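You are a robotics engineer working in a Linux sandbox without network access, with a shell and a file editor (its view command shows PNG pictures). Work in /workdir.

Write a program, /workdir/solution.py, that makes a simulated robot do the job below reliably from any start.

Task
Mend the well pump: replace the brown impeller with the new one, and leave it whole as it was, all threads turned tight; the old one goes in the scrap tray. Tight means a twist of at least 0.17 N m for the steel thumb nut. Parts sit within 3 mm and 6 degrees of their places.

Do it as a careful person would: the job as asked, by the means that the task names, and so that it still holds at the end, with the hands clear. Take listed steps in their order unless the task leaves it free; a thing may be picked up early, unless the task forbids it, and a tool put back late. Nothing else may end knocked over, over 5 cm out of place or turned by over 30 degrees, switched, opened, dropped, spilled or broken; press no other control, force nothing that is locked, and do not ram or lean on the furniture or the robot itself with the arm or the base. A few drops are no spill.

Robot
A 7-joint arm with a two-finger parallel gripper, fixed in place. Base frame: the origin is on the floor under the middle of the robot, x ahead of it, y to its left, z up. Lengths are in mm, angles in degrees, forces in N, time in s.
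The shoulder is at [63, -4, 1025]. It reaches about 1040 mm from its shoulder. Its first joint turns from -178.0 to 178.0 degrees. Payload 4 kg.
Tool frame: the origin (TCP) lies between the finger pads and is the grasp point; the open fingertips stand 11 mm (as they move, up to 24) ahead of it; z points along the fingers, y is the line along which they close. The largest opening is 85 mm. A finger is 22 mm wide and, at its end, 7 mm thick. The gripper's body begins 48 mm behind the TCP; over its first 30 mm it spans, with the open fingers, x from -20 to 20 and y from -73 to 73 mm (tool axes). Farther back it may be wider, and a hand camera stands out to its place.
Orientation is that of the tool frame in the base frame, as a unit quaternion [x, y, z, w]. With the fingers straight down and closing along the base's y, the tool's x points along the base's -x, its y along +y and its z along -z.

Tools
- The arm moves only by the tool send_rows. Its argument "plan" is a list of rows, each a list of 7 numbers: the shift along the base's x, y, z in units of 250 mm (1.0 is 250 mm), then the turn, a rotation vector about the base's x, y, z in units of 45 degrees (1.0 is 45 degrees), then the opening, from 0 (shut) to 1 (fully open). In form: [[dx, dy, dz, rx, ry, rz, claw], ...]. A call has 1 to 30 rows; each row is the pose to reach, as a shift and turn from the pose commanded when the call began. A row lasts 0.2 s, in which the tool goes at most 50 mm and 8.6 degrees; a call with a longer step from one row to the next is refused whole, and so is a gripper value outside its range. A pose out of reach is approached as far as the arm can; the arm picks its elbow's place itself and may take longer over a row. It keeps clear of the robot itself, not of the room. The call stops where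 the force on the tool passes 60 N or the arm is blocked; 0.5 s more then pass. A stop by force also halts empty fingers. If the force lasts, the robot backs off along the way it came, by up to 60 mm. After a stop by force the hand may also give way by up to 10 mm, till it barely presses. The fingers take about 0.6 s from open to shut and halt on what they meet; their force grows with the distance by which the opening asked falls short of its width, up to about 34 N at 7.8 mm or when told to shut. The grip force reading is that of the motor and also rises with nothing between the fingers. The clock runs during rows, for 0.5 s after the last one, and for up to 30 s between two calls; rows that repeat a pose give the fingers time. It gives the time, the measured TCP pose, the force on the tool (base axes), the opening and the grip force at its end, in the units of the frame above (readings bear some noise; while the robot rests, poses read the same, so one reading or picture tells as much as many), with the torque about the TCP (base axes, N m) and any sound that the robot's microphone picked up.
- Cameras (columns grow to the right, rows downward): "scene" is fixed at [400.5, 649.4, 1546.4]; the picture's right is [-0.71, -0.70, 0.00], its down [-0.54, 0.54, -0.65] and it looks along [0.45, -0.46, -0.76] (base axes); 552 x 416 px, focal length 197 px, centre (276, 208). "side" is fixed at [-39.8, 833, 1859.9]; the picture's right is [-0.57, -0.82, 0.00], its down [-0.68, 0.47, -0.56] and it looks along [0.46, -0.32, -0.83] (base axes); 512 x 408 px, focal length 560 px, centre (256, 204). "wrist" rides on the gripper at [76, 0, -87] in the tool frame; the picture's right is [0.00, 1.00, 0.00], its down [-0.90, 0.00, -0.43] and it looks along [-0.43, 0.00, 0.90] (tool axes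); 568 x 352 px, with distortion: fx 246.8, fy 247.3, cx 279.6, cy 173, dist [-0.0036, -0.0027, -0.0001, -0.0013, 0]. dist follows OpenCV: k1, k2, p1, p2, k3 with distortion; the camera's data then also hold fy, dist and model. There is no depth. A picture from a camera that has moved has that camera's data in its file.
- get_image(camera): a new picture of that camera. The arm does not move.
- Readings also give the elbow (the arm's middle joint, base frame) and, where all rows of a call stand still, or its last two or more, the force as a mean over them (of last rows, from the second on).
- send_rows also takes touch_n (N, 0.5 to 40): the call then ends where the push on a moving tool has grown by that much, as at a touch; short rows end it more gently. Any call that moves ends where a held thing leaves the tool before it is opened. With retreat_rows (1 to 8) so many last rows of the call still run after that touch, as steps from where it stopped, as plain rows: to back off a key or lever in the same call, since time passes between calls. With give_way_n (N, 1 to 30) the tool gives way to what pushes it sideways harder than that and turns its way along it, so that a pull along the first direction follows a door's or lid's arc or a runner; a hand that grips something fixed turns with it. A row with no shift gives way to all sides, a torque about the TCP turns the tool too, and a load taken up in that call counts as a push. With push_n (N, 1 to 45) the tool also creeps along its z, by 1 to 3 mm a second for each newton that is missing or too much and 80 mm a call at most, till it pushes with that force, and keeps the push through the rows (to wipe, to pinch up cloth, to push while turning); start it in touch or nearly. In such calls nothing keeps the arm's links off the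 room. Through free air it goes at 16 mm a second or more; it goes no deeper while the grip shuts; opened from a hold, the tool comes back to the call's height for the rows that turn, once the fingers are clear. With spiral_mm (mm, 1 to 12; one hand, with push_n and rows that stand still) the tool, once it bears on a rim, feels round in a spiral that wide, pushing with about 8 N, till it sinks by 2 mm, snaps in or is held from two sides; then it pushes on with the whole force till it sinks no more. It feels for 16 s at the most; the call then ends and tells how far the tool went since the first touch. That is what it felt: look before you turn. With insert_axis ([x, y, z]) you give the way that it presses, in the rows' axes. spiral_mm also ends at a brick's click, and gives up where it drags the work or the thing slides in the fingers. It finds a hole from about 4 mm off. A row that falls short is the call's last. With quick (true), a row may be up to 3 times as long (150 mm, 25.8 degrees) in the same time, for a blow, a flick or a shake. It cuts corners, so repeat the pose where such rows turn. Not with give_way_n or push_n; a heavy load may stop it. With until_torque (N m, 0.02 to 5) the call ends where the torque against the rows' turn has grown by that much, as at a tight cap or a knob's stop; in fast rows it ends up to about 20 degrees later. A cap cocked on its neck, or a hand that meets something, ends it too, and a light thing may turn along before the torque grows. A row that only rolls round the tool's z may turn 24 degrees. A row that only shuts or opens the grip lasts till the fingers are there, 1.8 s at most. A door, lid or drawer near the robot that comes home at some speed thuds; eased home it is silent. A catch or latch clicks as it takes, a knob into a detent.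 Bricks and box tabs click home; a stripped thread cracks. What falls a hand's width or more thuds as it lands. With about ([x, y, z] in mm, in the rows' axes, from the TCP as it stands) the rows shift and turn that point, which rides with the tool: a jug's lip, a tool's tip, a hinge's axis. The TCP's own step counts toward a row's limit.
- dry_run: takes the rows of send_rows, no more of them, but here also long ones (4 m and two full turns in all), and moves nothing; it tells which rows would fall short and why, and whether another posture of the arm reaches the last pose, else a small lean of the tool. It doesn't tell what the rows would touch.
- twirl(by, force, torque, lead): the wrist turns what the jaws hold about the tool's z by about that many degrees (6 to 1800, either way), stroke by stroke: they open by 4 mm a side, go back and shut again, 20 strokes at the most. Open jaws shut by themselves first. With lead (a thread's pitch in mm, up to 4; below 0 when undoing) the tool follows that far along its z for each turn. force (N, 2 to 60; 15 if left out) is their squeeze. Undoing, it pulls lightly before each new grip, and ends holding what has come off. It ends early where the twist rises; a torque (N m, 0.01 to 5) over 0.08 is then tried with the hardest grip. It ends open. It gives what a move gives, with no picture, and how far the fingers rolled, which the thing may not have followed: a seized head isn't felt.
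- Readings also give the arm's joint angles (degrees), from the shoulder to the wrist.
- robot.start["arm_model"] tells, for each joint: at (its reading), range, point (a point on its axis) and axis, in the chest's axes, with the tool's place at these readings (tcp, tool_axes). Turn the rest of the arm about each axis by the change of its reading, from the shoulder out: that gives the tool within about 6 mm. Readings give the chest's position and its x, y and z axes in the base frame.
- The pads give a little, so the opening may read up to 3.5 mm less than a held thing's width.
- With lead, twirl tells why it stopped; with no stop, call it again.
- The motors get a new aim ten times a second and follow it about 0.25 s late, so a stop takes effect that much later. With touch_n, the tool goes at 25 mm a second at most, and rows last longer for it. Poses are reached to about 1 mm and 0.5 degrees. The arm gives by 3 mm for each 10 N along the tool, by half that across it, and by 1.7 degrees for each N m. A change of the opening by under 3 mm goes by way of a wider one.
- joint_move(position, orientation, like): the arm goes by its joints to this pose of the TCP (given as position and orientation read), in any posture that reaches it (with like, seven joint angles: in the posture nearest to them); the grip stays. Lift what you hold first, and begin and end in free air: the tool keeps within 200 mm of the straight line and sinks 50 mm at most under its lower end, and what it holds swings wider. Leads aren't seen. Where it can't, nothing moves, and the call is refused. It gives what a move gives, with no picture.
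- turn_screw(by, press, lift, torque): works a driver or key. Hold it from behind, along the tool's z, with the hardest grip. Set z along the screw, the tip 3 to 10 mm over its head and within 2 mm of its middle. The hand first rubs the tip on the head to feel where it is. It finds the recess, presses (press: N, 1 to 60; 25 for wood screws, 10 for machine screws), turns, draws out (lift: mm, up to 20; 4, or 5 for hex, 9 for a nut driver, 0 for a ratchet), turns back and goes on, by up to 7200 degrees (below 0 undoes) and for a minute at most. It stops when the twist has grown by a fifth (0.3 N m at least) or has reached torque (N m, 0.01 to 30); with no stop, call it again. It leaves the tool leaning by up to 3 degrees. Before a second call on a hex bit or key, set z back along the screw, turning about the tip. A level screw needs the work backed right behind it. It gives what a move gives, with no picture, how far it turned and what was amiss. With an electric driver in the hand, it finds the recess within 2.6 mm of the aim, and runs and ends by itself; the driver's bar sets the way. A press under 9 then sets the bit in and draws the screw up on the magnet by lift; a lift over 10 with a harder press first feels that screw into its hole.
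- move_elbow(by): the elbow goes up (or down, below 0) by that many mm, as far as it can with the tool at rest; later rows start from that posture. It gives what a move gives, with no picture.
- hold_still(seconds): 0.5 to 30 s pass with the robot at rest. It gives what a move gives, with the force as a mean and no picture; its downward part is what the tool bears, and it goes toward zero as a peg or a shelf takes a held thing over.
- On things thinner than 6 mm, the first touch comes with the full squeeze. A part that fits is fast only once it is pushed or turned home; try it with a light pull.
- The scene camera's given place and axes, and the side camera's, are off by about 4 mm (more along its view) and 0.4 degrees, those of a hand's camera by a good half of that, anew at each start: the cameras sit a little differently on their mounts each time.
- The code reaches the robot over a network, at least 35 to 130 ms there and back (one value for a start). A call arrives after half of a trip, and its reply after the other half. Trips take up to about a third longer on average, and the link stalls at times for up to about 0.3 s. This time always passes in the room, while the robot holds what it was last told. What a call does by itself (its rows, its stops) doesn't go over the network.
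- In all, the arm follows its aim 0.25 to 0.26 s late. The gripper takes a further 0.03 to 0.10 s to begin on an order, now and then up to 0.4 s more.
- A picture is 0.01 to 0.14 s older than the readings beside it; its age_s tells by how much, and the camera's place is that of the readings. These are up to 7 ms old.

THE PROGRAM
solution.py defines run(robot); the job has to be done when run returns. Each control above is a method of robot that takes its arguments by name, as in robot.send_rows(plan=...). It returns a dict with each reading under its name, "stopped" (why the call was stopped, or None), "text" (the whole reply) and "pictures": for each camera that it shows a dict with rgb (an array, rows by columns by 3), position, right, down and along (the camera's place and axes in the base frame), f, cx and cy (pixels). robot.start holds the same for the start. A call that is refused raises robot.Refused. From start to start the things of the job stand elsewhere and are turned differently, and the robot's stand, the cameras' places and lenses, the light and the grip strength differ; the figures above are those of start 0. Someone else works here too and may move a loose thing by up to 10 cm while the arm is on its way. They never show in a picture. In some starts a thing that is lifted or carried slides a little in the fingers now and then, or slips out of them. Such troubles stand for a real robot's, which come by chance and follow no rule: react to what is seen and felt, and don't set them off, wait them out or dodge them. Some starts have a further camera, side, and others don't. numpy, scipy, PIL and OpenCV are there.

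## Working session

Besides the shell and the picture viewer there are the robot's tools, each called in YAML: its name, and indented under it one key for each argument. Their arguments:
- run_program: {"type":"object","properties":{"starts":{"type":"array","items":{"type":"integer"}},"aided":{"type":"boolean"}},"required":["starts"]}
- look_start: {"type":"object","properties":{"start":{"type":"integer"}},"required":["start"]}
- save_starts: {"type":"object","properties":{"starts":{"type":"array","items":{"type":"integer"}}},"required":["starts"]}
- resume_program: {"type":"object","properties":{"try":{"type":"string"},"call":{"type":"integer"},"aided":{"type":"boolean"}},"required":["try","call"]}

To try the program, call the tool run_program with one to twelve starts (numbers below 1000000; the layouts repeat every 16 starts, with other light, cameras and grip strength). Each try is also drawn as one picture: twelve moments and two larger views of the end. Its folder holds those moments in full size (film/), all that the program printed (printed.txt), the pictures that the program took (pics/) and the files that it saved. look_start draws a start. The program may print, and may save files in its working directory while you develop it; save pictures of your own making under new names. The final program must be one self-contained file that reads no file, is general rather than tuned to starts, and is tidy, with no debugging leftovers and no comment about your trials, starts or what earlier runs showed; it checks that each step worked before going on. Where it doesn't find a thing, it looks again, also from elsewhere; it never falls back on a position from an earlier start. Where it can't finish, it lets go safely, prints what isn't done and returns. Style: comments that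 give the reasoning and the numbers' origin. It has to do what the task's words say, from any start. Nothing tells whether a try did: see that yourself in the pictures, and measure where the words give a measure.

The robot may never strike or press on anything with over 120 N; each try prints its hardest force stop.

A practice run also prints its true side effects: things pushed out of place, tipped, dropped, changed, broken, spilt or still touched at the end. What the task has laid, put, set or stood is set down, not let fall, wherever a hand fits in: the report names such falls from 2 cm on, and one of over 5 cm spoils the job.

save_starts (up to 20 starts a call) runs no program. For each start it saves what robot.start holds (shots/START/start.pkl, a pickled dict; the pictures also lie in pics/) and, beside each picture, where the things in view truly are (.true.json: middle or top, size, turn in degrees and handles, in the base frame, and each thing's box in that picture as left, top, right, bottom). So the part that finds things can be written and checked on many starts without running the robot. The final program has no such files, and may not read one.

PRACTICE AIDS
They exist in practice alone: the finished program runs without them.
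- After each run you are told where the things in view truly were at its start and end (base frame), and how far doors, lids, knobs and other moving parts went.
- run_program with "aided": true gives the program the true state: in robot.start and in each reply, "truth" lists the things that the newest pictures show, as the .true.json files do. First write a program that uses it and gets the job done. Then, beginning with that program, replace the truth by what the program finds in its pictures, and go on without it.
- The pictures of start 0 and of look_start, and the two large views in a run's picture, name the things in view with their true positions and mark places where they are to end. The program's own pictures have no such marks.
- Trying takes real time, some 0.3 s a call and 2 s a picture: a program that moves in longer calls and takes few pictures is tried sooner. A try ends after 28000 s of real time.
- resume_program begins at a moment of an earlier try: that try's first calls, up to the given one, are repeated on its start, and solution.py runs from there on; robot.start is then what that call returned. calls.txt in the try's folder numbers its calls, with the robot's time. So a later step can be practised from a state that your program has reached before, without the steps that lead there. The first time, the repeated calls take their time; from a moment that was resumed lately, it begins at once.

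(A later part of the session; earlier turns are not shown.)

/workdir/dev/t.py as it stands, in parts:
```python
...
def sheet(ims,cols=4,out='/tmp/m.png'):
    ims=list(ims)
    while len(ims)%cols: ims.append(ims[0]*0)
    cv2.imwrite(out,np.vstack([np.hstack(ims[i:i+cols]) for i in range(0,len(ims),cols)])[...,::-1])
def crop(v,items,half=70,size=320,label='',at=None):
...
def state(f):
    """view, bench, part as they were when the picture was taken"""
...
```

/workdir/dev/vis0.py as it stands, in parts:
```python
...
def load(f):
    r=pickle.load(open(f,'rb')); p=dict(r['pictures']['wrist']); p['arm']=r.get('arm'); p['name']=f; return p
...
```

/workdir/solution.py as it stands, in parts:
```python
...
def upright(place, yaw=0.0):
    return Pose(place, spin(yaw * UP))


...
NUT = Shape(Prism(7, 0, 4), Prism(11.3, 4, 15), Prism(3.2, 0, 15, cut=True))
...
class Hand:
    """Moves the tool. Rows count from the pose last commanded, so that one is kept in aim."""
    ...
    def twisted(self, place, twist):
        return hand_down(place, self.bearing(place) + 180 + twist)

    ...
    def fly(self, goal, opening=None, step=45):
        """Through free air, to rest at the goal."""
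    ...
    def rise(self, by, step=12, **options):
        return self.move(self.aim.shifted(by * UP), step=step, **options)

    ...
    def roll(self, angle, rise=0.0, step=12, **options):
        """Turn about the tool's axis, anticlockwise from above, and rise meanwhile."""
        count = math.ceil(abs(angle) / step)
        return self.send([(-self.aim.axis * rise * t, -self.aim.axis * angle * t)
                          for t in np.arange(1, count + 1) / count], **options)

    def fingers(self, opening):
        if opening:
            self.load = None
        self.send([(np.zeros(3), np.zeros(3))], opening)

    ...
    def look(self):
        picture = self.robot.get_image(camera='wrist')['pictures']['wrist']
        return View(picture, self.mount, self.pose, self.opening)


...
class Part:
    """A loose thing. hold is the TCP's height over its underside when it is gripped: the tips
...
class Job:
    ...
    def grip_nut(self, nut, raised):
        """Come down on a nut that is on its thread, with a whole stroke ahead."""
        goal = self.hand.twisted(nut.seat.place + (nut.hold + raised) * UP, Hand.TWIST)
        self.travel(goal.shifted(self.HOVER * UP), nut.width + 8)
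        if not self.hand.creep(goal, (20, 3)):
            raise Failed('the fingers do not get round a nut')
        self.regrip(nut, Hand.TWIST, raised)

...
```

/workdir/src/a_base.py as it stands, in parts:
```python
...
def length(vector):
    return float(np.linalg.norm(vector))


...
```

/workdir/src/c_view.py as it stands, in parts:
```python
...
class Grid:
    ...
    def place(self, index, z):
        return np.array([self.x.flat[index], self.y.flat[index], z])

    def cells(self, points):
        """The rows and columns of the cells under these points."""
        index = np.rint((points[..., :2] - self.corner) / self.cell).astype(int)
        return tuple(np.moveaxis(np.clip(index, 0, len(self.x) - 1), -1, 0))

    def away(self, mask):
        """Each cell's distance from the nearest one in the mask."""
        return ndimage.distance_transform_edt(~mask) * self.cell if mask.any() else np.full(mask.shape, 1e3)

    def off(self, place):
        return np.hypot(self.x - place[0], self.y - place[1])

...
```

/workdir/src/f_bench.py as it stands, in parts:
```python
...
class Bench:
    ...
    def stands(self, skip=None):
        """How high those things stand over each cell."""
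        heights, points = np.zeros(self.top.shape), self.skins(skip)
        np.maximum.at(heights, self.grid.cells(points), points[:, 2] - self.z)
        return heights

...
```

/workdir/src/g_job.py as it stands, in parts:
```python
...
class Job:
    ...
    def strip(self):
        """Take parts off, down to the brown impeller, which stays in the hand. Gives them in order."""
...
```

```bash
cd /workdir; for k in 0 1 2 3 4 5 7 8; do echo "--- $k: $(grep -h '== tighten\|== touch ' runs/010_start$k/log.txt | awk '{printf "%s %s; ", $2,$NF}')"; grep -h "== feel_of" runs/010_start$k/log.txt | sed 's/.*feel_of //; s/-> None//' | cut -c1-150; grep -B1 -A0 "left the tool" runs/010_start$k/log.txt | cut -c1-180; done
```

```text
--- 0: touch 1.76; touch 1.30; touch 0.10; touch 1.20; touch 0.30; tighten 340; tighten 160; tighten 10; 
(new impeller)  was P([-0.36  0.   33.3 ] yaw -2.9 tilt 179.9) seen (0.55, P([-0.42  0.11 33.47] yaw -2.9 tilt 179.5))
(diffuser)  was P([ 0.8   0.   26.21] yaw -150.3 tilt 179.4) seen (0.57, P([ 1.36  0.19 25.59] yaw -150.3 tilt 178.1))
(sleeve)  was P([ 0.26  0.   81.6 ] yaw -150.3 tilt 179.9) seen (0.63, P([-0.13  0.21 80.98] yaw -150.3 tilt 179.8))
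(head)  was P([-0.37  0.   47.2 ] yaw -90.0 tilt 179.8) seen (0.63, P([-0.04 -0.14 47.43] yaw -90.3 tilt 179.0))
(nut)  was P([-0.27  0.   27.9 ] yaw 122.8 tilt 179.7) seen (0.60, P([-0.05  0.12 27.31] yaw 122.8 tilt 177.8))
(nut)  was P([ 0.16  0.   28.1 ] yaw 113.9 tilt 179.6) seen (0.63, P([ 0.83  0.06 28.  ] yaw 113.9 tilt 178.6))
--- 1: touch 1.67; touch 1.60; touch 0.20; touch 1.60; touch 0.10; tighten 180; tighten 215; tighten 30; tighten 5; 
(new impeller)  was P([-0.02  0.   33.7 ] yaw -39.1 tilt 179.9) seen (0.52, P([ 1.02  0.02 34.64] yaw -29.1 tilt 179.8))
(diffuser)  was P([ 0.17  0.   25.8 ] yaw -30.4 tilt 179.6) seen (0.53, P([ 0.23  0.09 25.51] yaw -30.4 tilt 178.1))
(sleeve)  was P([-0.35  0.   81.2 ] yaw -29.8 tilt 179.8) seen (0.54, P([-0.24 -0.26 82.17] yaw -29.8 tilt 179.9))
(head)  was P([-0.48  0.   47.5 ] yaw -89.6 tilt 179.8) seen (0.65, P([ 0.28  0.11 48.33] yaw -90.0 tilt 179.3))
(nut)  was P([-0.17  0.   28.9 ] yaw 77.6 tilt 179.8) seen (0.63, P([-0.09  0.07 28.49] yaw 77.6 tilt 178.2))
(nut)  was P([-0.04  0.   28.6 ] yaw 51.2 tilt 179.6) seen (0.66, P([ 0.49 -0.08 28.22] yaw 51.2 tilt 177.9))
--- 2: touch 3.04; touch 1.30; touch 0.40; touch 1.50; touch 0.20; tighten 195; tighten 175; tighten 15; 
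(new impeller)  was P([-0.08  0.   33.5 ] yaw -176.9 tilt 179.8) seen (0.46, P([ 1.08  0.21 32.6 ] yaw -166.9 tilt 179.8))
(diffuser)  was P([-0.52  0.   25.4 ] yaw -30.0 tilt 180.0) seen (0.56, P([-0.38  0.14 25.55] yaw -30.0 tilt 179.5))
(sleeve)  was P([ 0.13  0.   81.7 ] yaw -30.1 tilt 180.0) seen (0.54, P([ 0.78 -0.16 81.42] yaw -30.1 tilt 179.8))
(head)  was P([ 0.12  0.   46.2 ] yaw -90.3 tilt 179.7) seen (0.62, P([ 0.72 -0.19 45.95] yaw -90.3 tilt 178.9))
(nut)  was P([-0.1  0.  27.7] yaw 128.7 tilt 179.7) seen (0.59, P([ 0.46  0.38 27.16] yaw 128.7 tilt 178.6))
(nut)  was P([-0.37  0.   28.4 ] yaw 117.6 tilt 180.0) seen (0.57, P([-0.13  0.18 27.82] yaw 117.5 tilt 178.6))
--- 3: touch -1.49; touch 1.40; touch 0.30; touch 1.40; touch 0.20; tighten 205; tighten 120; tighten 25; tighten 30; tighten 25; tighten 75; tighten 25; tighten 20; 
(new impeller)  was P([-0.57  0.   33.4 ] yaw 65.5 tilt 179.8) seen (0.54, P([-0.84  0.03 32.48] yaw 67.5 tilt 179.1))
(diffuser)  was P([ 0.21  0.   26.5 ] yaw -29.9 tilt 179.9) seen (0.56, P([ 0.05  0.38 26.9 ] yaw -29.9 tilt 179.6))
(sleeve)  was P([-0.63  0.   80.6 ] yaw -30.0 tilt 179.6) seen (0.53, P([ 0.11  0.31 80.38] yaw -30.0 tilt 179.8))
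(head)  was P([-0.49  0.   46.9 ] yaw -90.1 tilt 179.7) seen (0.65, P([-0.45  0.37 47.59] yaw -90.4 tilt 179.4))
(nut)  was P([ 0.14  0.   27.9 ] yaw 134.1 tilt 179.7) seen (0.66, P([ 0.01  0.04 27.46] yaw 134.1 tilt 178.5))
(nut)  was P([-0.51  0.   27.5 ] yaw 123.2 tilt 179.7) seen (0.65, P([-0.01 -0.01 27.32] yaw 123.2 tilt 178.8))
--- 4: touch -2.64; 
(new impeller)  was P([-0.44  0.   33.7 ] yaw 97.1 tilt 179.7) seen (0.49, P([ 0.23  0.23 32.99] yaw 95.1 tilt 179.4))
(diffuser)  was P([-0.47  0.   25.6 ] yaw -30.2 tilt 179.6) seen (0.55, P([-0.63  0.25 25.68] yaw -30.2 tilt 179.4))
(sleeve)  was P([ 0.26  0.   82.1 ] yaw -30.3 tilt 179.8) seen (0.53, P([ 0.42 -0.23 82.04] yaw -30.3 tilt 179.9))
(head)  was P([ 0.11  0.   46.3 ] yaw -90.1 tilt 179.9) seen (0.25, P([-0.33  0.1  45.69] yaw -90.3 tilt 179.1))
(head)  was P([ 0.11  0.   46.3 ] yaw -90.1 tilt 179.9) seen (0.26, P([-0.64  0.1  45.57] yaw -90.8 tilt 178.4))
(head)  was P([ 0.11  0.   46.3 ] yaw -90.1 tilt 179.9) seen (0.26, P([-1.56  0.1  45.73] yaw -90.8 tilt 177.9))
--- 5: touch -2.75; touch 1.50; touch 0.30; touch 1.50; touch 0.20; tighten 190; tighten 100; tighten 15; 
(new impeller)  was P([-1.   0.  33.1] yaw 132.2 tilt 179.9) seen (0.50, P([-0.7   0.11 32.79] yaw 128.2 tilt 179.5))
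(diffuser)  was P([ 0.14  0.   26.7 ] yaw -30.3 tilt 179.7) seen (0.58, P([ 0.21  0.3  27.22] yaw -30.3 tilt 179.4))
(sleeve)  was P([ 0.03  0.   81.9 ] yaw -29.9 tilt 179.8) seen (0.52, P([ 0.55  0.33 81.89] yaw -29.9 tilt 179.8))
(head)  was P([-0.42  0.   46.6 ] yaw -90.0 tilt 180.0) seen (0.64, P([-0.03 -0.02 47.22] yaw -90.2 tilt 179.2))
(nut)  was P([ 0.96  0.   28.29] yaw 131.2 tilt 179.6) seen (0.59, P([ 0.97  0.19 27.76] yaw 131.2 tilt 177.8))
(nut)  was P([ 0.05  0.   28.2 ] yaw 122.1 tilt 179.9) seen (0.66, P([ 0.68  0.15 27.98] yaw 122.1 tilt 177.4))
--- 7: touch -0.31; touch 1.40; touch 0.30; touch 1.40; touch 0.30; tighten 210; tighten 305; tighten 30; tighten 35; tighten 30; tighten 5; 
(new impeller)  was P([ 0.88  0.   33.7 ] yaw -77.3 tilt 179.8) seen (0.51, P([ 1.45  0.1  33.21] yaw -77.3 tilt 179.5))
(diffuser)  was P([ 0.32  0.   26.1 ] yaw -149.7 tilt 179.9) seen (0.59, P([ 0.88  0.27 25.97] yaw -149.7 tilt 177.9))
(sleeve)  was P([-0.4  0.  81.3] yaw -150.5 tilt 179.8) seen (0.59, P([-0.38  0.29 80.78] yaw -150.5 tilt 179.8))
(head)  was P([-0.8  0.  46.8] yaw -90.1 tilt 179.6) seen (0.64, P([-0.47  0.39 46.87] yaw -90.4 tilt 179.2))
(nut)  was P([ 0.4  0.  27.7] yaw 115.2 tilt 179.9) seen (0.64, P([ 1.01  0.04 27.33] yaw 115.2 tilt 178.7))
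(nut)  was P([ 0.16  0.   28.1 ] yaw 114.9 tilt 179.7) seen (0.68, P([ 0.47 -0.17 27.71] yaw 114.9 tilt 178.8))
--- 8: touch 4.16; 
(new impeller)  was P([-0.35  0.   33.7 ] yaw -142.7 tilt 179.8) seen (0.47, P([-0.1   0.2  32.72] yaw -148.7 tilt 179.3))
(diffuser)  was P([-0.03  0.   25.7 ] yaw -29.7 tilt 179.7) seen (0.57, P([ 0.28  0.17 25.69] yaw -29.7 tilt 179.3))
#110 park>set_down>travel>fly>move t291 [561.6, 360.3, 928.9] y-7.6 l0.1 F [-1.0, 1.3, -0.4] Tz 0.03 op 23.2  
#111 park>set_down>travel>fly>move t294 [561.6, 359.1, 771.6] y-7.5 l0.1 F [-0.6, 0.4, -0.5] Tz -0.01 op 0.0  stopped in row 8: the held thing left the tool
--
  == fetch (sleeve) -> None
#255 refit>lower_onto>travel>rise>move t501 [282.4, 447.4, 941.0] y-60.1 l0.3 F [-0.1, 0.0, 1.4] Tz -0.01 op 0.2  stopped in row 11: the held thing left the tool
```

View /workdir/runs/010_start8/film.png

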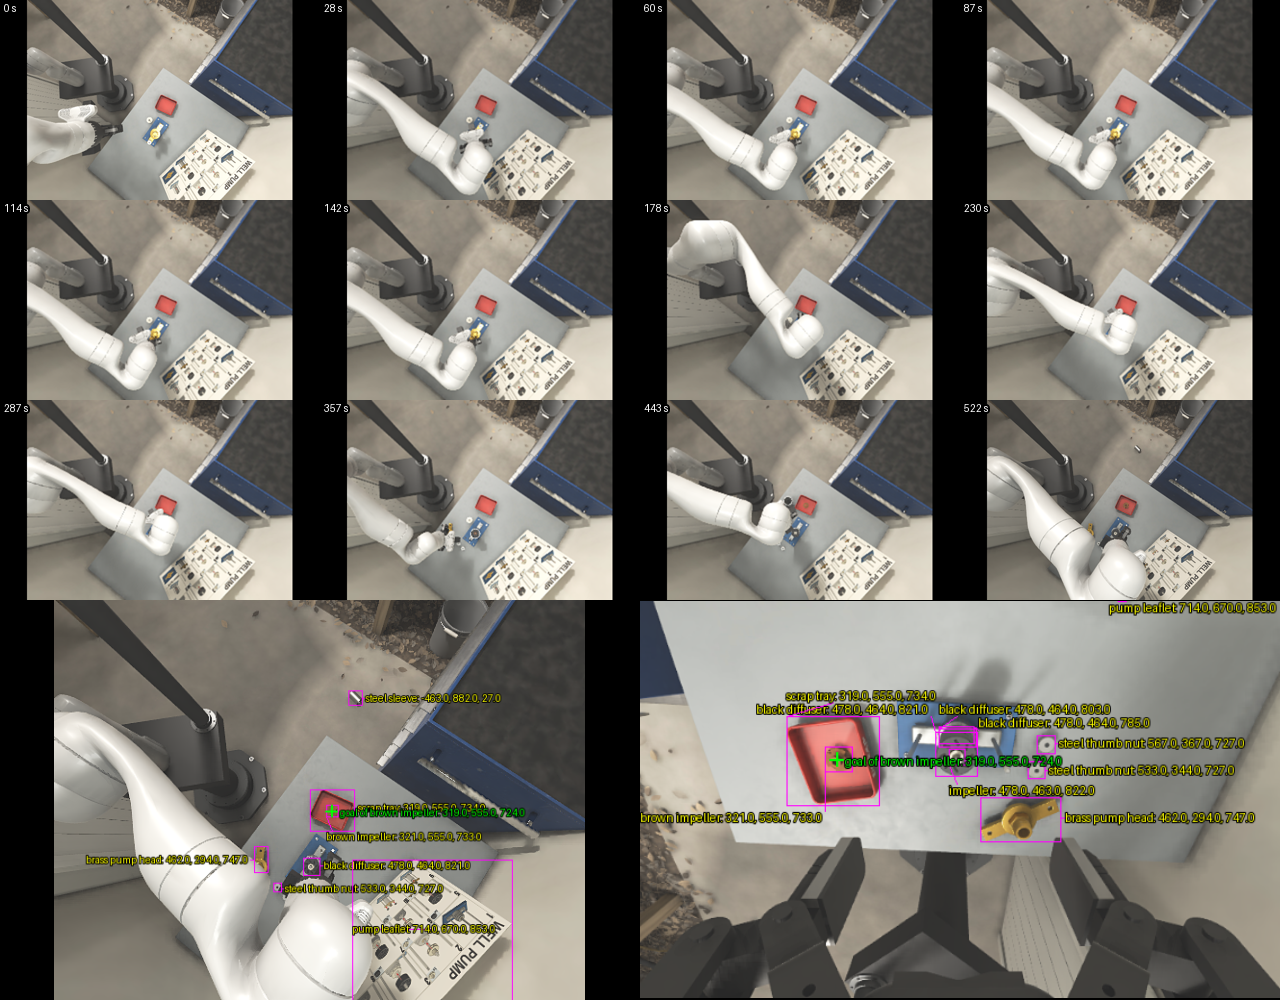

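```bash
cd /workdir; grep -B6 -A8 '!!' runs/010_start1/log.txt | cut -c1-170 | head -30; echo; n=$(grep -n "fetch_head" runs/010_start4/log.txt | tail -1 | cut -d: -f1); tail -n +$n runs/010_start4/log.txt | head -28| cut -c1-170; for k in 3 7 0 1; do echo "--- $k"; grep "tighten" runs/010_start$k/log.txt | grep "tighten>roll\|== tighten\|twist_felt t" | awk '/== tighten/{print " => "$NF; next} {for(i=1;i<NF;i++) if($i=="Tz") printf "%d%s ", $(i+1)*100, ($2~/felt/?"*":"")}'; done
cat > /tmp/t12.py <<'E'
exec(open('/workdir/dev/t.py').read())
ims=[]
for f in sorted(glob.glob('runs/010_start4/*feel_of_head.pkl'))[:2]:
    v,B,part=state(f)
    pose=v.tool*part.held
    print([t for t in v.truth if 'head' in t['name']], pose([0,0,27.5]))
    ims.append(crop(v,[(part.shape,pose)],150,600,f[5:]))
sheet(ims,2)
E
python /tmp/t12.py
```

```text
#62 screw_off>roll t159 [550.3, 462.0, 885.8] y13.8 l0.3 F [2.4, 1.5, 0.0] Tz 0.01 op 24.0  
#63 screw_off>pulls_free>rise>move t160 [549.9, 462.0, 891.1] y13.6 l0.3 F [2.1, 0.1, -0.8] Tz -0.01 op 24.0  
  == pulls_free () -> True
  == screw_off (nut) -> None
  == parking (nut) -> ([432.64 442.83 748.1 ], -1.68)
#64 park>set_down>travel>rise>move t161 [549.9, 461.0, 927.6] y13.6 l0.3 F [0.0, -0.1, 0.3] Tz 0.04 op 0.0  
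  !! set_down (nut) Slipped()
#65 seek>vantages>travel>fly>move t163 [504.5, 464.9, 1041.6] y-13.7 l0.4 F [-0.4, -0.4, -0.1] Tz -0.03 op 85.1  
    | heard: thud
#66 PIC 008_vantages_nut.pkl
  == find (nut) -> (0.66, P([398.46 337.63 720.1 ] yaw 135.1 tilt 0.0))
  == seek (nut) -> None
#67 fetch>travel>fly>move t166 [398.9, 333.7, 921.5] y-13.6 l0.3 F [0.8, -0.2, 0.0] Tz 0.0 op 37.4  
#68 fetch>travel>fly>move t167 [398.5, 339.5, 924.9] y-13.6 l0.2 F [-0.7, -0.7, -0.8] Tz 0.01 op 37.4  
#69 PIC 009_fetch_nut.pkl

#251 PIC 027_fetch_head.pkl
  == settle_on (head) -> (0.65, P([446.7  282.89 720.1 ] yaw 120.2 tilt 0.0))
  == looks_like (head) -> True
#252 fetch>grip>fingers t495 [446.2, 283.5, 812.0] y-149.5 l0.1 F [0.8, -0.2, -0.5] Tz 0.03 op 46.3  
#253 fetch>grip>creep>move t498 [446.1, 282.6, 775.3] y-149.5 l0.1 F [-0.4, 0.0, 0.4] Tz 0.03 op 46.3 {'touch_n': 8} 
#254 fetch>grip>creep>move t498 [446.6, 282.7, 771.0] y-150.1 l0.1 F [0.0, 0.2, 0.0] Tz 0.02 op 46.3 {'touch_n': 8} 
#255 fetch>grip>creep>move t499 [446.7, 282.8, 766.2] y-150.1 l0.1 F [0.0, 0.4, -0.3] Tz -0.02 op 46.3 {'touch_n': 8} 
#256 fetch>grip>fingers t501 [446.5, 283.2, 766.4] y-150.0 l0.1 F [-0.7, 0.8, -0.6] Tz 0.01 op 31.9  
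  == grip (head) -> True
  == fetch (head) -> None
#257 refit>lower_onto>travel>rise>move t503 [446.9, 284.9, 923.6] y-150.1 l0.1 F [-0.1, 0.2, -4.8] Tz -0.04 op 31.9  
#258 refit>lower_onto>travel>fly>move t505 [441.9, 429.2, 924.2] y-134.8 l0.1 F [0.0, 0.3, -5.1] Tz 0.02 op 31.9  
#259 refit>lower_onto>travel>fly>move t506 [442.6, 428.7, 916.7] y-134.8 l0.1 F [-0.3, 0.0, -4.5] Tz -0.01 op 31.9  
#260 PIC 028_feel_of_head.pkl
  == feel_of (head) -> None was P([ 0.11  0.   46.3 ] yaw -90.1 tilt 179.9) seen (0.25, P([-0.33  0.1  45.69] yaw -90.3 tilt 179.1))
#261 refit>lower_onto>creep>move t508 [442.1, 427.4, 909.4] y-134.8 l0.1 F [0.2, 0.2, -3.9] Tz -0.01 op 31.9 {'touch_n': 8} 
#262 refit>lower_onto>creep>move t508 [442.2, 427.7, 905.4] y-134.8 l0.1 F [-0.3, -0.2, -4.6] Tz 0.0 op 31.9 {'touch_n': 8} 
#263 refit>lower_onto>creep>move t509 [442.3, 426.6, 901.9] y-134.8 l0.1 F [-0.7, 0.1, -4.1] Tz 0.04 op 31.9 {'touch_n': 8} 
#264 refit>lower_onto>creep>move t510 [442.6, 426.9, 898.8] y-135.4 l0.4 F [0.3, 0.2, -4.8] Tz 0.02 op 31.9 {'touch_n': 8} 
#265 refit>lower_onto>move t512 [442.4, 428.4, 884.4] y-135.1 l0.0 F [0.0, 0.5, -3.4] Tz -0.02 op 31.9 {'touch_n': 10} stopped in row 9: the force on the tool changed by 
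#266 refit>lower_onto t530 [441.2, 428.7, 884.4] y-136.5 l0.5 F [4.5, -10.1, 5.3] Tz 0.32 op 31.9 {'push_n': 10, 'spiral_mm': 4} 
    | the tool went since the first touch: [-1.4, 0.2, 0.0]
#267 refit>lower_onto>rise>move t531 [441.0, 428.4, 884.3] y-136.3 l0.3 F [0.5, -0.5, -0.9] Tz 0.04 op 31.9 {'touch_n': 10} stopped in row 4: the force on the tool change
  == lower_onto (head) -> False
#268 refit>rise>move t533 [440.5, 429.9, 923.6] y-136.4 l0.3 F [-0.1, -0.2, -4.1] Tz 0.06 op 31.9  
#269 refit>lower_onto>travel>fly>move t534 [442.3, 428.4, 923.4] y-135.0 l0.4 F [-0.4, -0.2, -4.0] Tz 0.0 op 31.9  
#270 refit>lower_onto>travel>fly>move t535 [442.4, 428.5, 916.2] y-135.0 l0.4 F [0.1, 0.5, -4.6] Tz -0.01 op 31.9  
#271 PIC 029_feel_of_head.pkl
--- 3
-2 2 2 -1 2 1 2 0 2 2 -2 3 -3 -3 -1 1 1 3 2 3 0 -4 1 -1 3 1 4 4 4 5 2 8 9 8 15 18 11 22 32 16* 13* 34 16* 9* 36 22* 23*  => 205
9 9 9 13 15 7 14 12 14 13 8 22 24 14 16 21 28 11* 10* 28 9* 12* 18 23 30 8* 6* 35 13* 3* 30 9* 12* 40 18* 19*  => 120
21 3 9 36 13* 24* 36 23* 21*  => 25
34 4* 3* 17 16 2 20 39 22* 16*  => 30
22 6 5 30 10* 13* 42 33* 15*  => 25
34 28* 5* 31 19* 20* 25 27 2* 11* 16 6 26 5* -2* 42 23* 10* 36 21* 10* 19 15 5 16 36 15* 16* 36 25* 21*  => 75
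25 10 9 26 9* 16* 41 30* 22*  => 25
11 28 28* 8* 37 20* 7* 37 31* 23*  => 20
--- 7
0 1 0 3 0 1 4 0 1 -1 0 -2 4 3 2 2 5 2 0 1 2 2 0 2 2 6 3 5 -2 -1 4 -4 6 7 9 13 19 20 20 25 34 18* 9* 36 24* 23*  => 210
9 4 9 9 8 13 9 13 9 12 16 10 3 11 5 7 19 23 17 17 24 15 22 21 26 17* 12* 27 15* 8* 37 9* 19* 22 15 30 -1* 23* 27 18* 1* 17 8 14 26 6* 1* 34 12* 0* 30 12* -3* 15 11 8 23 38 20* 9* 28 19* 12* 22 15 2 26 2* 8* 26 22* 16* 39 17* 18* 21 20 9 16 34 20* 11* 28 23* 20* 26 15* 17* 18 8 7 28 12* 18* 33 25* 23*  => 305
33 19* 19* 26 14* 11* 10 5 23 41 28* 17*  => 30
42 13* 17* 24 20 6 -9 20 43 25* 21*  => 35
32 5* 24* 26 11* 8* 15 3 27 4* 11* 36 28* 23*  => 30
38 18* 22*  => 5
--- 0
1 -2 1 -1 0 -1 4 3 1 3 2 4 4 3 1 1 2 0 -1 1 0 -3 1 -1 4 3 0 1 0 0 -1 3 -1 3 1 3 0 3 2 1 7 3 2 -1 -1 3 3 5 3 6 8 9 9 15 7 13 20 20 26 19* 7* 31 17* 13* 38 10* 18* 35 15* 12* 33 20* 14* 23 19 12 25 34 28* 16*  => 340
6 6 8 10 17 6 6 12 10 16 12 14 18 19 14 23 18 9 8 24 22 22 21 23 19 22 30 9* 12* 28 14* 3* 31 14* 12* 22 32 17* 7* 43 28* 8*  => 160
17 34 22* 30*  => 10
--- 1
4 -1 0 -1 2 4 2 6 4 -2 1 3 5 6 8 9 9 11 9 18 19 26 10* 6* 24 18 20 10 16 24 23 28 15* 19* 25 5 8 3 26 13* 11* 40 20* 15*  => 180
14 14 18 13 8 12 17 18 17 19 22 22 23 28 14* 12* 21 30 17* 14* 37 24* 13* 33 15* 11* 34 23* 10* 18 18 7 20 36 17* 9* 27 14* 11* 23 18 10 13 36 10* 12* 24 28 18* 6* 20 8 12 22 26 12* 9* 15 25 12 6 22 39 19* 17*  => 215
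28 30* 6* 10 18 7 20 39 27* 24*  => 30
35 25* 22*  => 5
[{'name': 'brass pump head', 'centre': [443.0, 429.0, 891.0], 'size': [128.0, 56.0, 55.0], 'yaw': -45.0, 'tilt': 0, 'foot_top_z': [863.0, 918.0]}] [442.67 428.77 897.9 ]
[{'name': 'brass pump head', 'centre': [442.0, 429.0, 891.0], 'size': [128.0, 56.0, 55.0], 'yaw': -45.0, 'tilt': 1, 'foot_top_z': [863.0, 919.0]}] [442.34 428.47 897.4 ]
```

View /tmp/m.png

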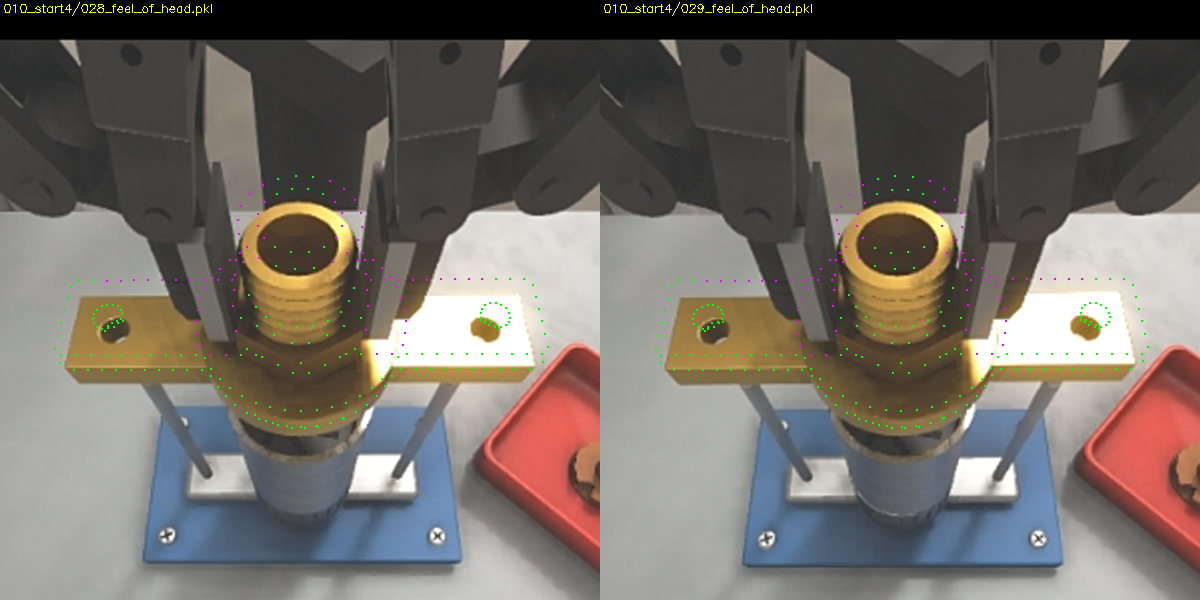

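```bash
cd /workdir; grep -n "== screw_on" -A3 runs/010_start3/log.txt | tail -4 | cut -c1-150; grep "touch_height\|calibrate" runs/010_start3/log.txt | grep == | cut -c1-200
cat > /tmp/exp_tail.py <<'E'

def run(robot):
    out=open('log.txt','w')
    hand=Hand.__new__(Hand); hand.robot=robot; hand.now=robot.start
    hand.shoulder=np.array([63,-4,1025.]); hand.aim=hand.pose; hand.asked=hand.opening; hand.mount=np.zeros(6); hand.load=None
    job=Job.__new__(Job); job.hand=hand; job.robot=robot
    job.clear_height=lambda: 925
    nuts=[Part('nut',NUT,upright(p)) for p in ([334.6,464.4,852],[408.1,390.9,852])]
    hand.fly(hand.twisted(np.array([371,428,1000.]),100),85)
    hand.look()
    def yaws():
        T=hand.now.get('truth') or []
        return [(t['yaw'],t['tilt']) for t in sorted((t for t in T if 'nut' in t['name'] or 'head' in t['name']),key=lambda t:t['centre'][0])]
    for i,n in ((0,50),(1,50),(0,16),(1,16)):
        job.grip_nut(nuts[i],0.3)
        print('nut',i,yaws(),hand.now['grip_force'],file=out)
        for k in range(n):
            hand.roll(-5,step=2.5)
            a=hand.now['ft_torque'][2]
            print(k*5+5,a,hand.opening,yaws(),file=out)
        hand.fingers(38); hand.rise(45)
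        hand.look()
        print('released',yaws(),file=out)
E
cat src/[a-y]_*.py /tmp/exp_tail.py > solution.py
```

```text
496:  == screw_on (nut) -> None
497-#401 tighten_all>tighten>grip_nut>travel>fly>move t799 [408.6, 390.4, 924.9] y18.4 l0.3 F [0.0, -0.5, 0.6] Tz 0.01 op 32.1  
498-#402 tighten_all>tighten>grip_nut>creep>move t801 [408.7, 390.8, 899.8] y18.4 l0.3 F [-0.4, 0.2, 0.5] Tz 0.01 op 32.1 {'touch_n': 8} 
499-#403 tighten_all>tighten>grip_nut>creep>move t802 [408.0, 390.7, 882.7] y18.4 l0.3 F [0.4, 1.2, 0.0] Tz 0.0 op 32.1 {'touch_n': 8} 
  == calibrate () -> ([ 0.82 -1.54 -0.49 -0.09  0.12 -0.04], P([371.45 427.82 721.59] yaw 135.0 tilt 0.0), 0.22)
  == touch_height () -> P([371.45 427.82 720.1 ] yaw 135.0 tilt 0.0)
```

```bash
cd /workdir; sed -n 490,496p runs/010_start3/log.txt | cut -c1-150
```

```text
#396 screw_on>touch>fly>move t789 [408.3, 390.6, 933.7] y-95.7 l0.4 F [0.1, -1.5, 0.6] Tz -0.02 op 38.5  
#397 screw_on>touch>fingers t790 [408.2, 390.7, 933.5] y-95.7 l0.3 F [-0.1, 0.0, 0.2] Tz 0.02 op 0.1  
#398 screw_on>touch>fly>move t792 [407.9, 390.9, 903.0] y-95.7 l0.4 F [0.4, -0.5, -0.5] Tz -0.04 op 0.1  
#399 screw_on>touch>rise>move t794 [408.0, 391.1, 891.3] y-95.7 l0.3 F [-0.3, -0.8, 0.9] Tz -0.03 op 0.1 {'touch_n': 4} stopped in row 9: the force on
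#400 screw_on>touch>rise>move t795 [407.5, 390.2, 932.9] y-95.7 l0.2 F [-0.8, 0.2, -0.3] Tz 0.03 op 0.1  
  == touch () -> 0.20
  == screw_on (nut) -> None
```

resume_program:
  try: "010_start3"
  call: 400
  aided: true

```text
start 3: the program ran to its end; ended at 979 s after 172 calls; force stops 0; side effects: none; picture: runs/011_start3/film.png
truly, at the start (base frame, mm): impeller middle [464.0, 454.0, 729.0], turned -151.0 degrees; steel sleeve middle [371.0, 428.0, 803.0], turned -45.0 degrees; brass pump head middle [371.0, 428.0, 859.0], turned -45.0 degrees; steel thumb nut middle [335.0, 464.0, 860.0], turned -45.0 degrees; steel thumb nut middle [408.0, 391.0, 860.0], turned -45.0 degrees; scrap tray top [227.0, 559.0, 724.0], turned 55.0 degrees; scrap tray middle [227.0, 559.0, 734.0], turned 55.0 degrees
truly, at the end (base frame, mm): impeller middle [371.0, 427.0, 822.0], turned -105.0 degrees; steel sleeve middle [371.0, 428.0, 803.0], turned -44.0 degrees; brass pump head middle [372.0, 427.0, 859.0], turned -45.0 degrees; steel thumb nut middle [335.0, 465.0, 860.0], turned 104.0 degrees; steel thumb nut middle [408.0, 391.0, 860.0], turned -175.0 degrees; brown impeller middle [224.0, 564.0, 733.0], turned -45.0 degrees; scrap tray top [227.0, 559.0, 724.0], turned 55.0 degrees; scrap tray middle [227.0, 559.0, 734.0], turned 55.0 degrees; pump leaflet middle [461.0, 711.0, 853.0], turned -57.0 degrees
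```

```bash
cd /workdir; python - <<'E'
import re
for l in open('runs/011_start3/log.txt'):
    if l[0].isdigit():
        a=l.split(); y=eval(l[l.index('['):]); print(f"{a[0]}:{int(float(a[1])*100)}/{a[2]}/{int(y[i*2][0])}",end='  ')
    else:
        print('\n'+l.strip()); 
        if l.startswith('nut'): i=int(l.split()[1])
E
```

```text
nut 0 [(-40.0, 0), (-45.0, 0), (-49.0, 0)] 43.8
5:5/23.7/-45  10:1/23.7/-50  15:-1/23.7/-55  20:0/23.7/-60  25:0/23.7/-65  30:4/23.7/-70  35:4/23.7/-75  40:-3/23.7/-80  45:1/23.7/-85  50:-1/23.7/-90  55:2/23.7/-95  60:5/23.7/-100  65:1/23.7/-105  70:3/23.7/-110  75:0/23.7/-115  80:1/23.7/-121  85:-1/23.7/-125  90:1/23.7/-130  95:1/23.7/-136  100:-2/23.7/-141  105:1/23.7/-146  110:2/23.7/-151  115:-6/23.7/-156  120:2/23.7/-161  125:4/23.7/-166  130:2/23.7/-171  135:-1/23.7/-176  140:2/23.7/179  145:-1/23.7/174  150:-2/23.7/169  155:4/23.7/164  160:8/23.7/159  165:4/23.7/154  170:5/23.7/149  175:8/23.7/144  180:7/23.7/139  185:15/23.7/134  190:14/23.7/129  195:18/23.7/124  200:25/23.7/119  205:32/23.7/115  210:34/23.7/110  215:41/23.7/106  220:28/24.0/106  225:27/24.0/105  230:11/24.0/105  235:2/23.8/105  240:25/23.5/105  245:34/23.9/105  250:35/23.9/104  
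released [(104.0, 0), (-45.0, 0), (-49.0, 0)]

nut 1 [(104.0, 0), (-45.0, 0), (-49.0, 0)] 43.4
5:7/23.5/-54  10:13/23.5/-59  15:8/23.5/-64  20:12/23.5/-69  25:12/23.5/-74  30:6/23.5/-79  35:18/23.5/-84  40:16/23.5/-89  45:16/23.5/-94  50:16/23.5/-99  55:17/23.5/-104  60:13/23.5/-108  65:22/23.5/-113  70:16/23.5/-118  75:22/23.5/-123  80:28/23.5/-128  85:19/23.5/-133  90:27/23.5/-138  95:22/23.5/-143  100:17/24.3/-146  105:21/24.3/-146  110:14/24.3/-147  115:4/23.8/-147  120:14/23.0/-147  125:32/23.0/-149  130:34/23.0/-153  135:38/23.6/-157  140:34/23.6/-162  145:40/23.6/-166  150:38/23.6/-168  155:32/23.9/-168  160:16/23.9/-168  165:12/23.6/-169  170:12/23.3/-169  175:22/23.3/-169  180:37/23.8/-169  185:22/24.0/-170  190:16/24.0/-170  195:5/23.7/-170  200:6/23.7/-170  205:28/23.2/-170  210:43/23.8/-170  215:28/23.9/-171  220:28/23.9/-171  225:14/23.9/-171  230:5/23.8/-171  235:24/23.2/-171  240:42/23.6/-171  245:36/23.6/-172  250:28/23.9/-172  
released [(104.0, 0), (-45.0, 0), (-172.0, 0)]

nut 0 [(104.0, 0), (-45.0, 0), (-172.0, 0)] 44.3
5:28/23.7/104  10:33/23.7/104  15:24/24.0/104  20:14/24.0/104  25:10/23.4/104  30:2/22.8/104  35:33/23.5/104  40:42/23.5/104  45:27/24.1/104  50:15/24.1/104  55:8/23.5/104  60:20/23.3/104  65:43/23.8/104  70:33/23.8/104  75:28/24.2/104  80:19/24.2/104  
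released [(104.0, 0), (-45.0, 0), (-172.0, 0)]

nut 1 [(104.0, 0), (-45.0, 0), (-172.0, 0)] 43.9
5:40/23.6/-172  10:26/24.1/-173  15:11/24.1/-173  20:13/23.4/-173  25:13/23.2/-173  30:37/23.2/-173  35:39/23.5/-173  40:27/24.0/-173  45:24/24.0/-174  50:12/23.5/-174  55:14/23.0/-174  60:22/23.0/-174  65:38/23.4/-174  70:14/24.1/-175  75:18/24.1/-175  80:10/23.6/-175  
released [(104.0, 0), (-45.0, 0), (-175.0, 0)]
```

```bash
cd /workdir; grep -c "== seek" runs/010_start*/log.txt; grep -h "== find_tray" runs/010_start7/log.txt; cat > /tmp/t13.py <<'E'
exec(open('/workdir/dev/t.py').read())
ims=[]
for k in (0,1,2,3,4,5,7,8):
    fs=sorted(glob.glob(f'runs/010_start{k}/*.pkl'))
    last={}
    for f in fs:
        r=pickle.load(open(f,'rb'))
        for t in r.get('truth') or []:
            if t['name'] in ('scrap tray','pump leaflet') and 'centre' in t or (t['name']=='impeller' and t['centre'][2]<740):
                c=tuple(t['centre'])
                if t['name'] in last and length(np.array(c)-last[t['name']])>3: print(k,f,t['name'],last[t['name']],c)
                last[t['name']]=c
        if 'feel_of_nut' in f: g=r['arm']['grip_force']
    print(k,'grip',g)
    f=[f for f in fs if 'scrap' in f][0]
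    v,B,part=state(f)
    im=np.dstack([B.top*150]*3).astype(np.uint8); st=B.stands(); im[st>0]=(60,60,255); 
    im[np.abs(B.grid.off(B.hand.shoulder)-690)<2]=(255,255,0)
    ed=B.grid.away(~B.top)
    print('   ',[(t.name,int(ed[B.grid.cells(t.pose.place)])) for t in B.things if t.pose is not None and t.pose.place[2]<725],'pump',ed[B.grid.cells(B.pump.place)])
    ims.append(cv2.resize(im[::-1,::-1],(400,400)))
sheet(ims,4)
E
python /tmp/t13.py
```

```text
runs/010_start0/log.txt:0
runs/010_start1/log.txt:4
runs/010_start2/log.txt:0
runs/010_start3/log.txt:0
runs/010_start4/log.txt:0
runs/010_start5/log.txt:1
runs/010_start7/log.txt:0
runs/010_start8/log.txt:1
  == find_tray () -> P([ 566.95 -146.59  720.2 ] yaw 70.0 tilt 0.0)
  == find_tray () -> P([ 562.95 -146.59  720.2 ] yaw 70.0 tilt 0.0)
0 grip 34.5
    [('nut', 118), ('nut', 107), ('head', 131), ('sleeve', 99), ('diffuser', 62), ('scrap tray', 64), ('new impeller', 53)] pump 62.48199740725323
1 runs/010_start1/008_vantages_nut.pkl impeller (471.0, 368.0, 729.0) (455.0, 295.0, 729.0)
1 runs/010_start1/015_take_impeller.pkl impeller (455.0, 295.0, 729.0) (450.0, 296.0, 729.0)
1 grip 40.0
    [('nut', 93), ('nut', 40), ('head', 117), ('sleeve', 56), ('diffuser', 62), ('scrap tray', 64), ('new impeller', 87)] pump 73.53910524340094
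2 grip 42.7
    [('nut', 110), ('nut', 82), ('head', 82), ('sleeve', 91), ('diffuser', 110), ('scrap tray', 64), ('new impeller', 135)] pump 155.64061166674975
3 grip 43.9
    [('nut', 116), ('nut', 92), ('head', 118), ('sleeve', 144), ('diffuser', 48), ('scrap tray', 65), ('new impeller', 42)] pump 62.48199740725323
4 grip 43.9
    [('nut', 116), ('nut', 112), ('head', 113), ('sleeve', 145), ('diffuser', 53), ('scrap tray', 64), ('new impeller', 56)] pump 62.48199740725323
5 runs/010_start5/015_fetch_newimpeller.pkl impeller (373.0, 468.0, 729.0) (328.0, 425.0, 729.0)
5 grip 43.8
    [('nut', 108), ('nut', 64), ('head', 144), ('sleeve', 76), ('diffuser', 67), ('scrap tray', 66), ('new impeller', 93)] pump 62.48199740725323
7 grip 38.2
    [('nut', 113), ('nut', 102), ('head', 110), ('sleeve', 178), ('diffuser', 67), ('scrap tray', 64), ('new impeller', 94)] pump 192.04166214652486
8 grip 38.2
    [('nut', 104), ('nut', 32), ('head', 82), ('sleeve', 62), ('diffuser', 56), ('scrap tray', 65), ('new impeller', 87)] pump 62.48199740725323
```

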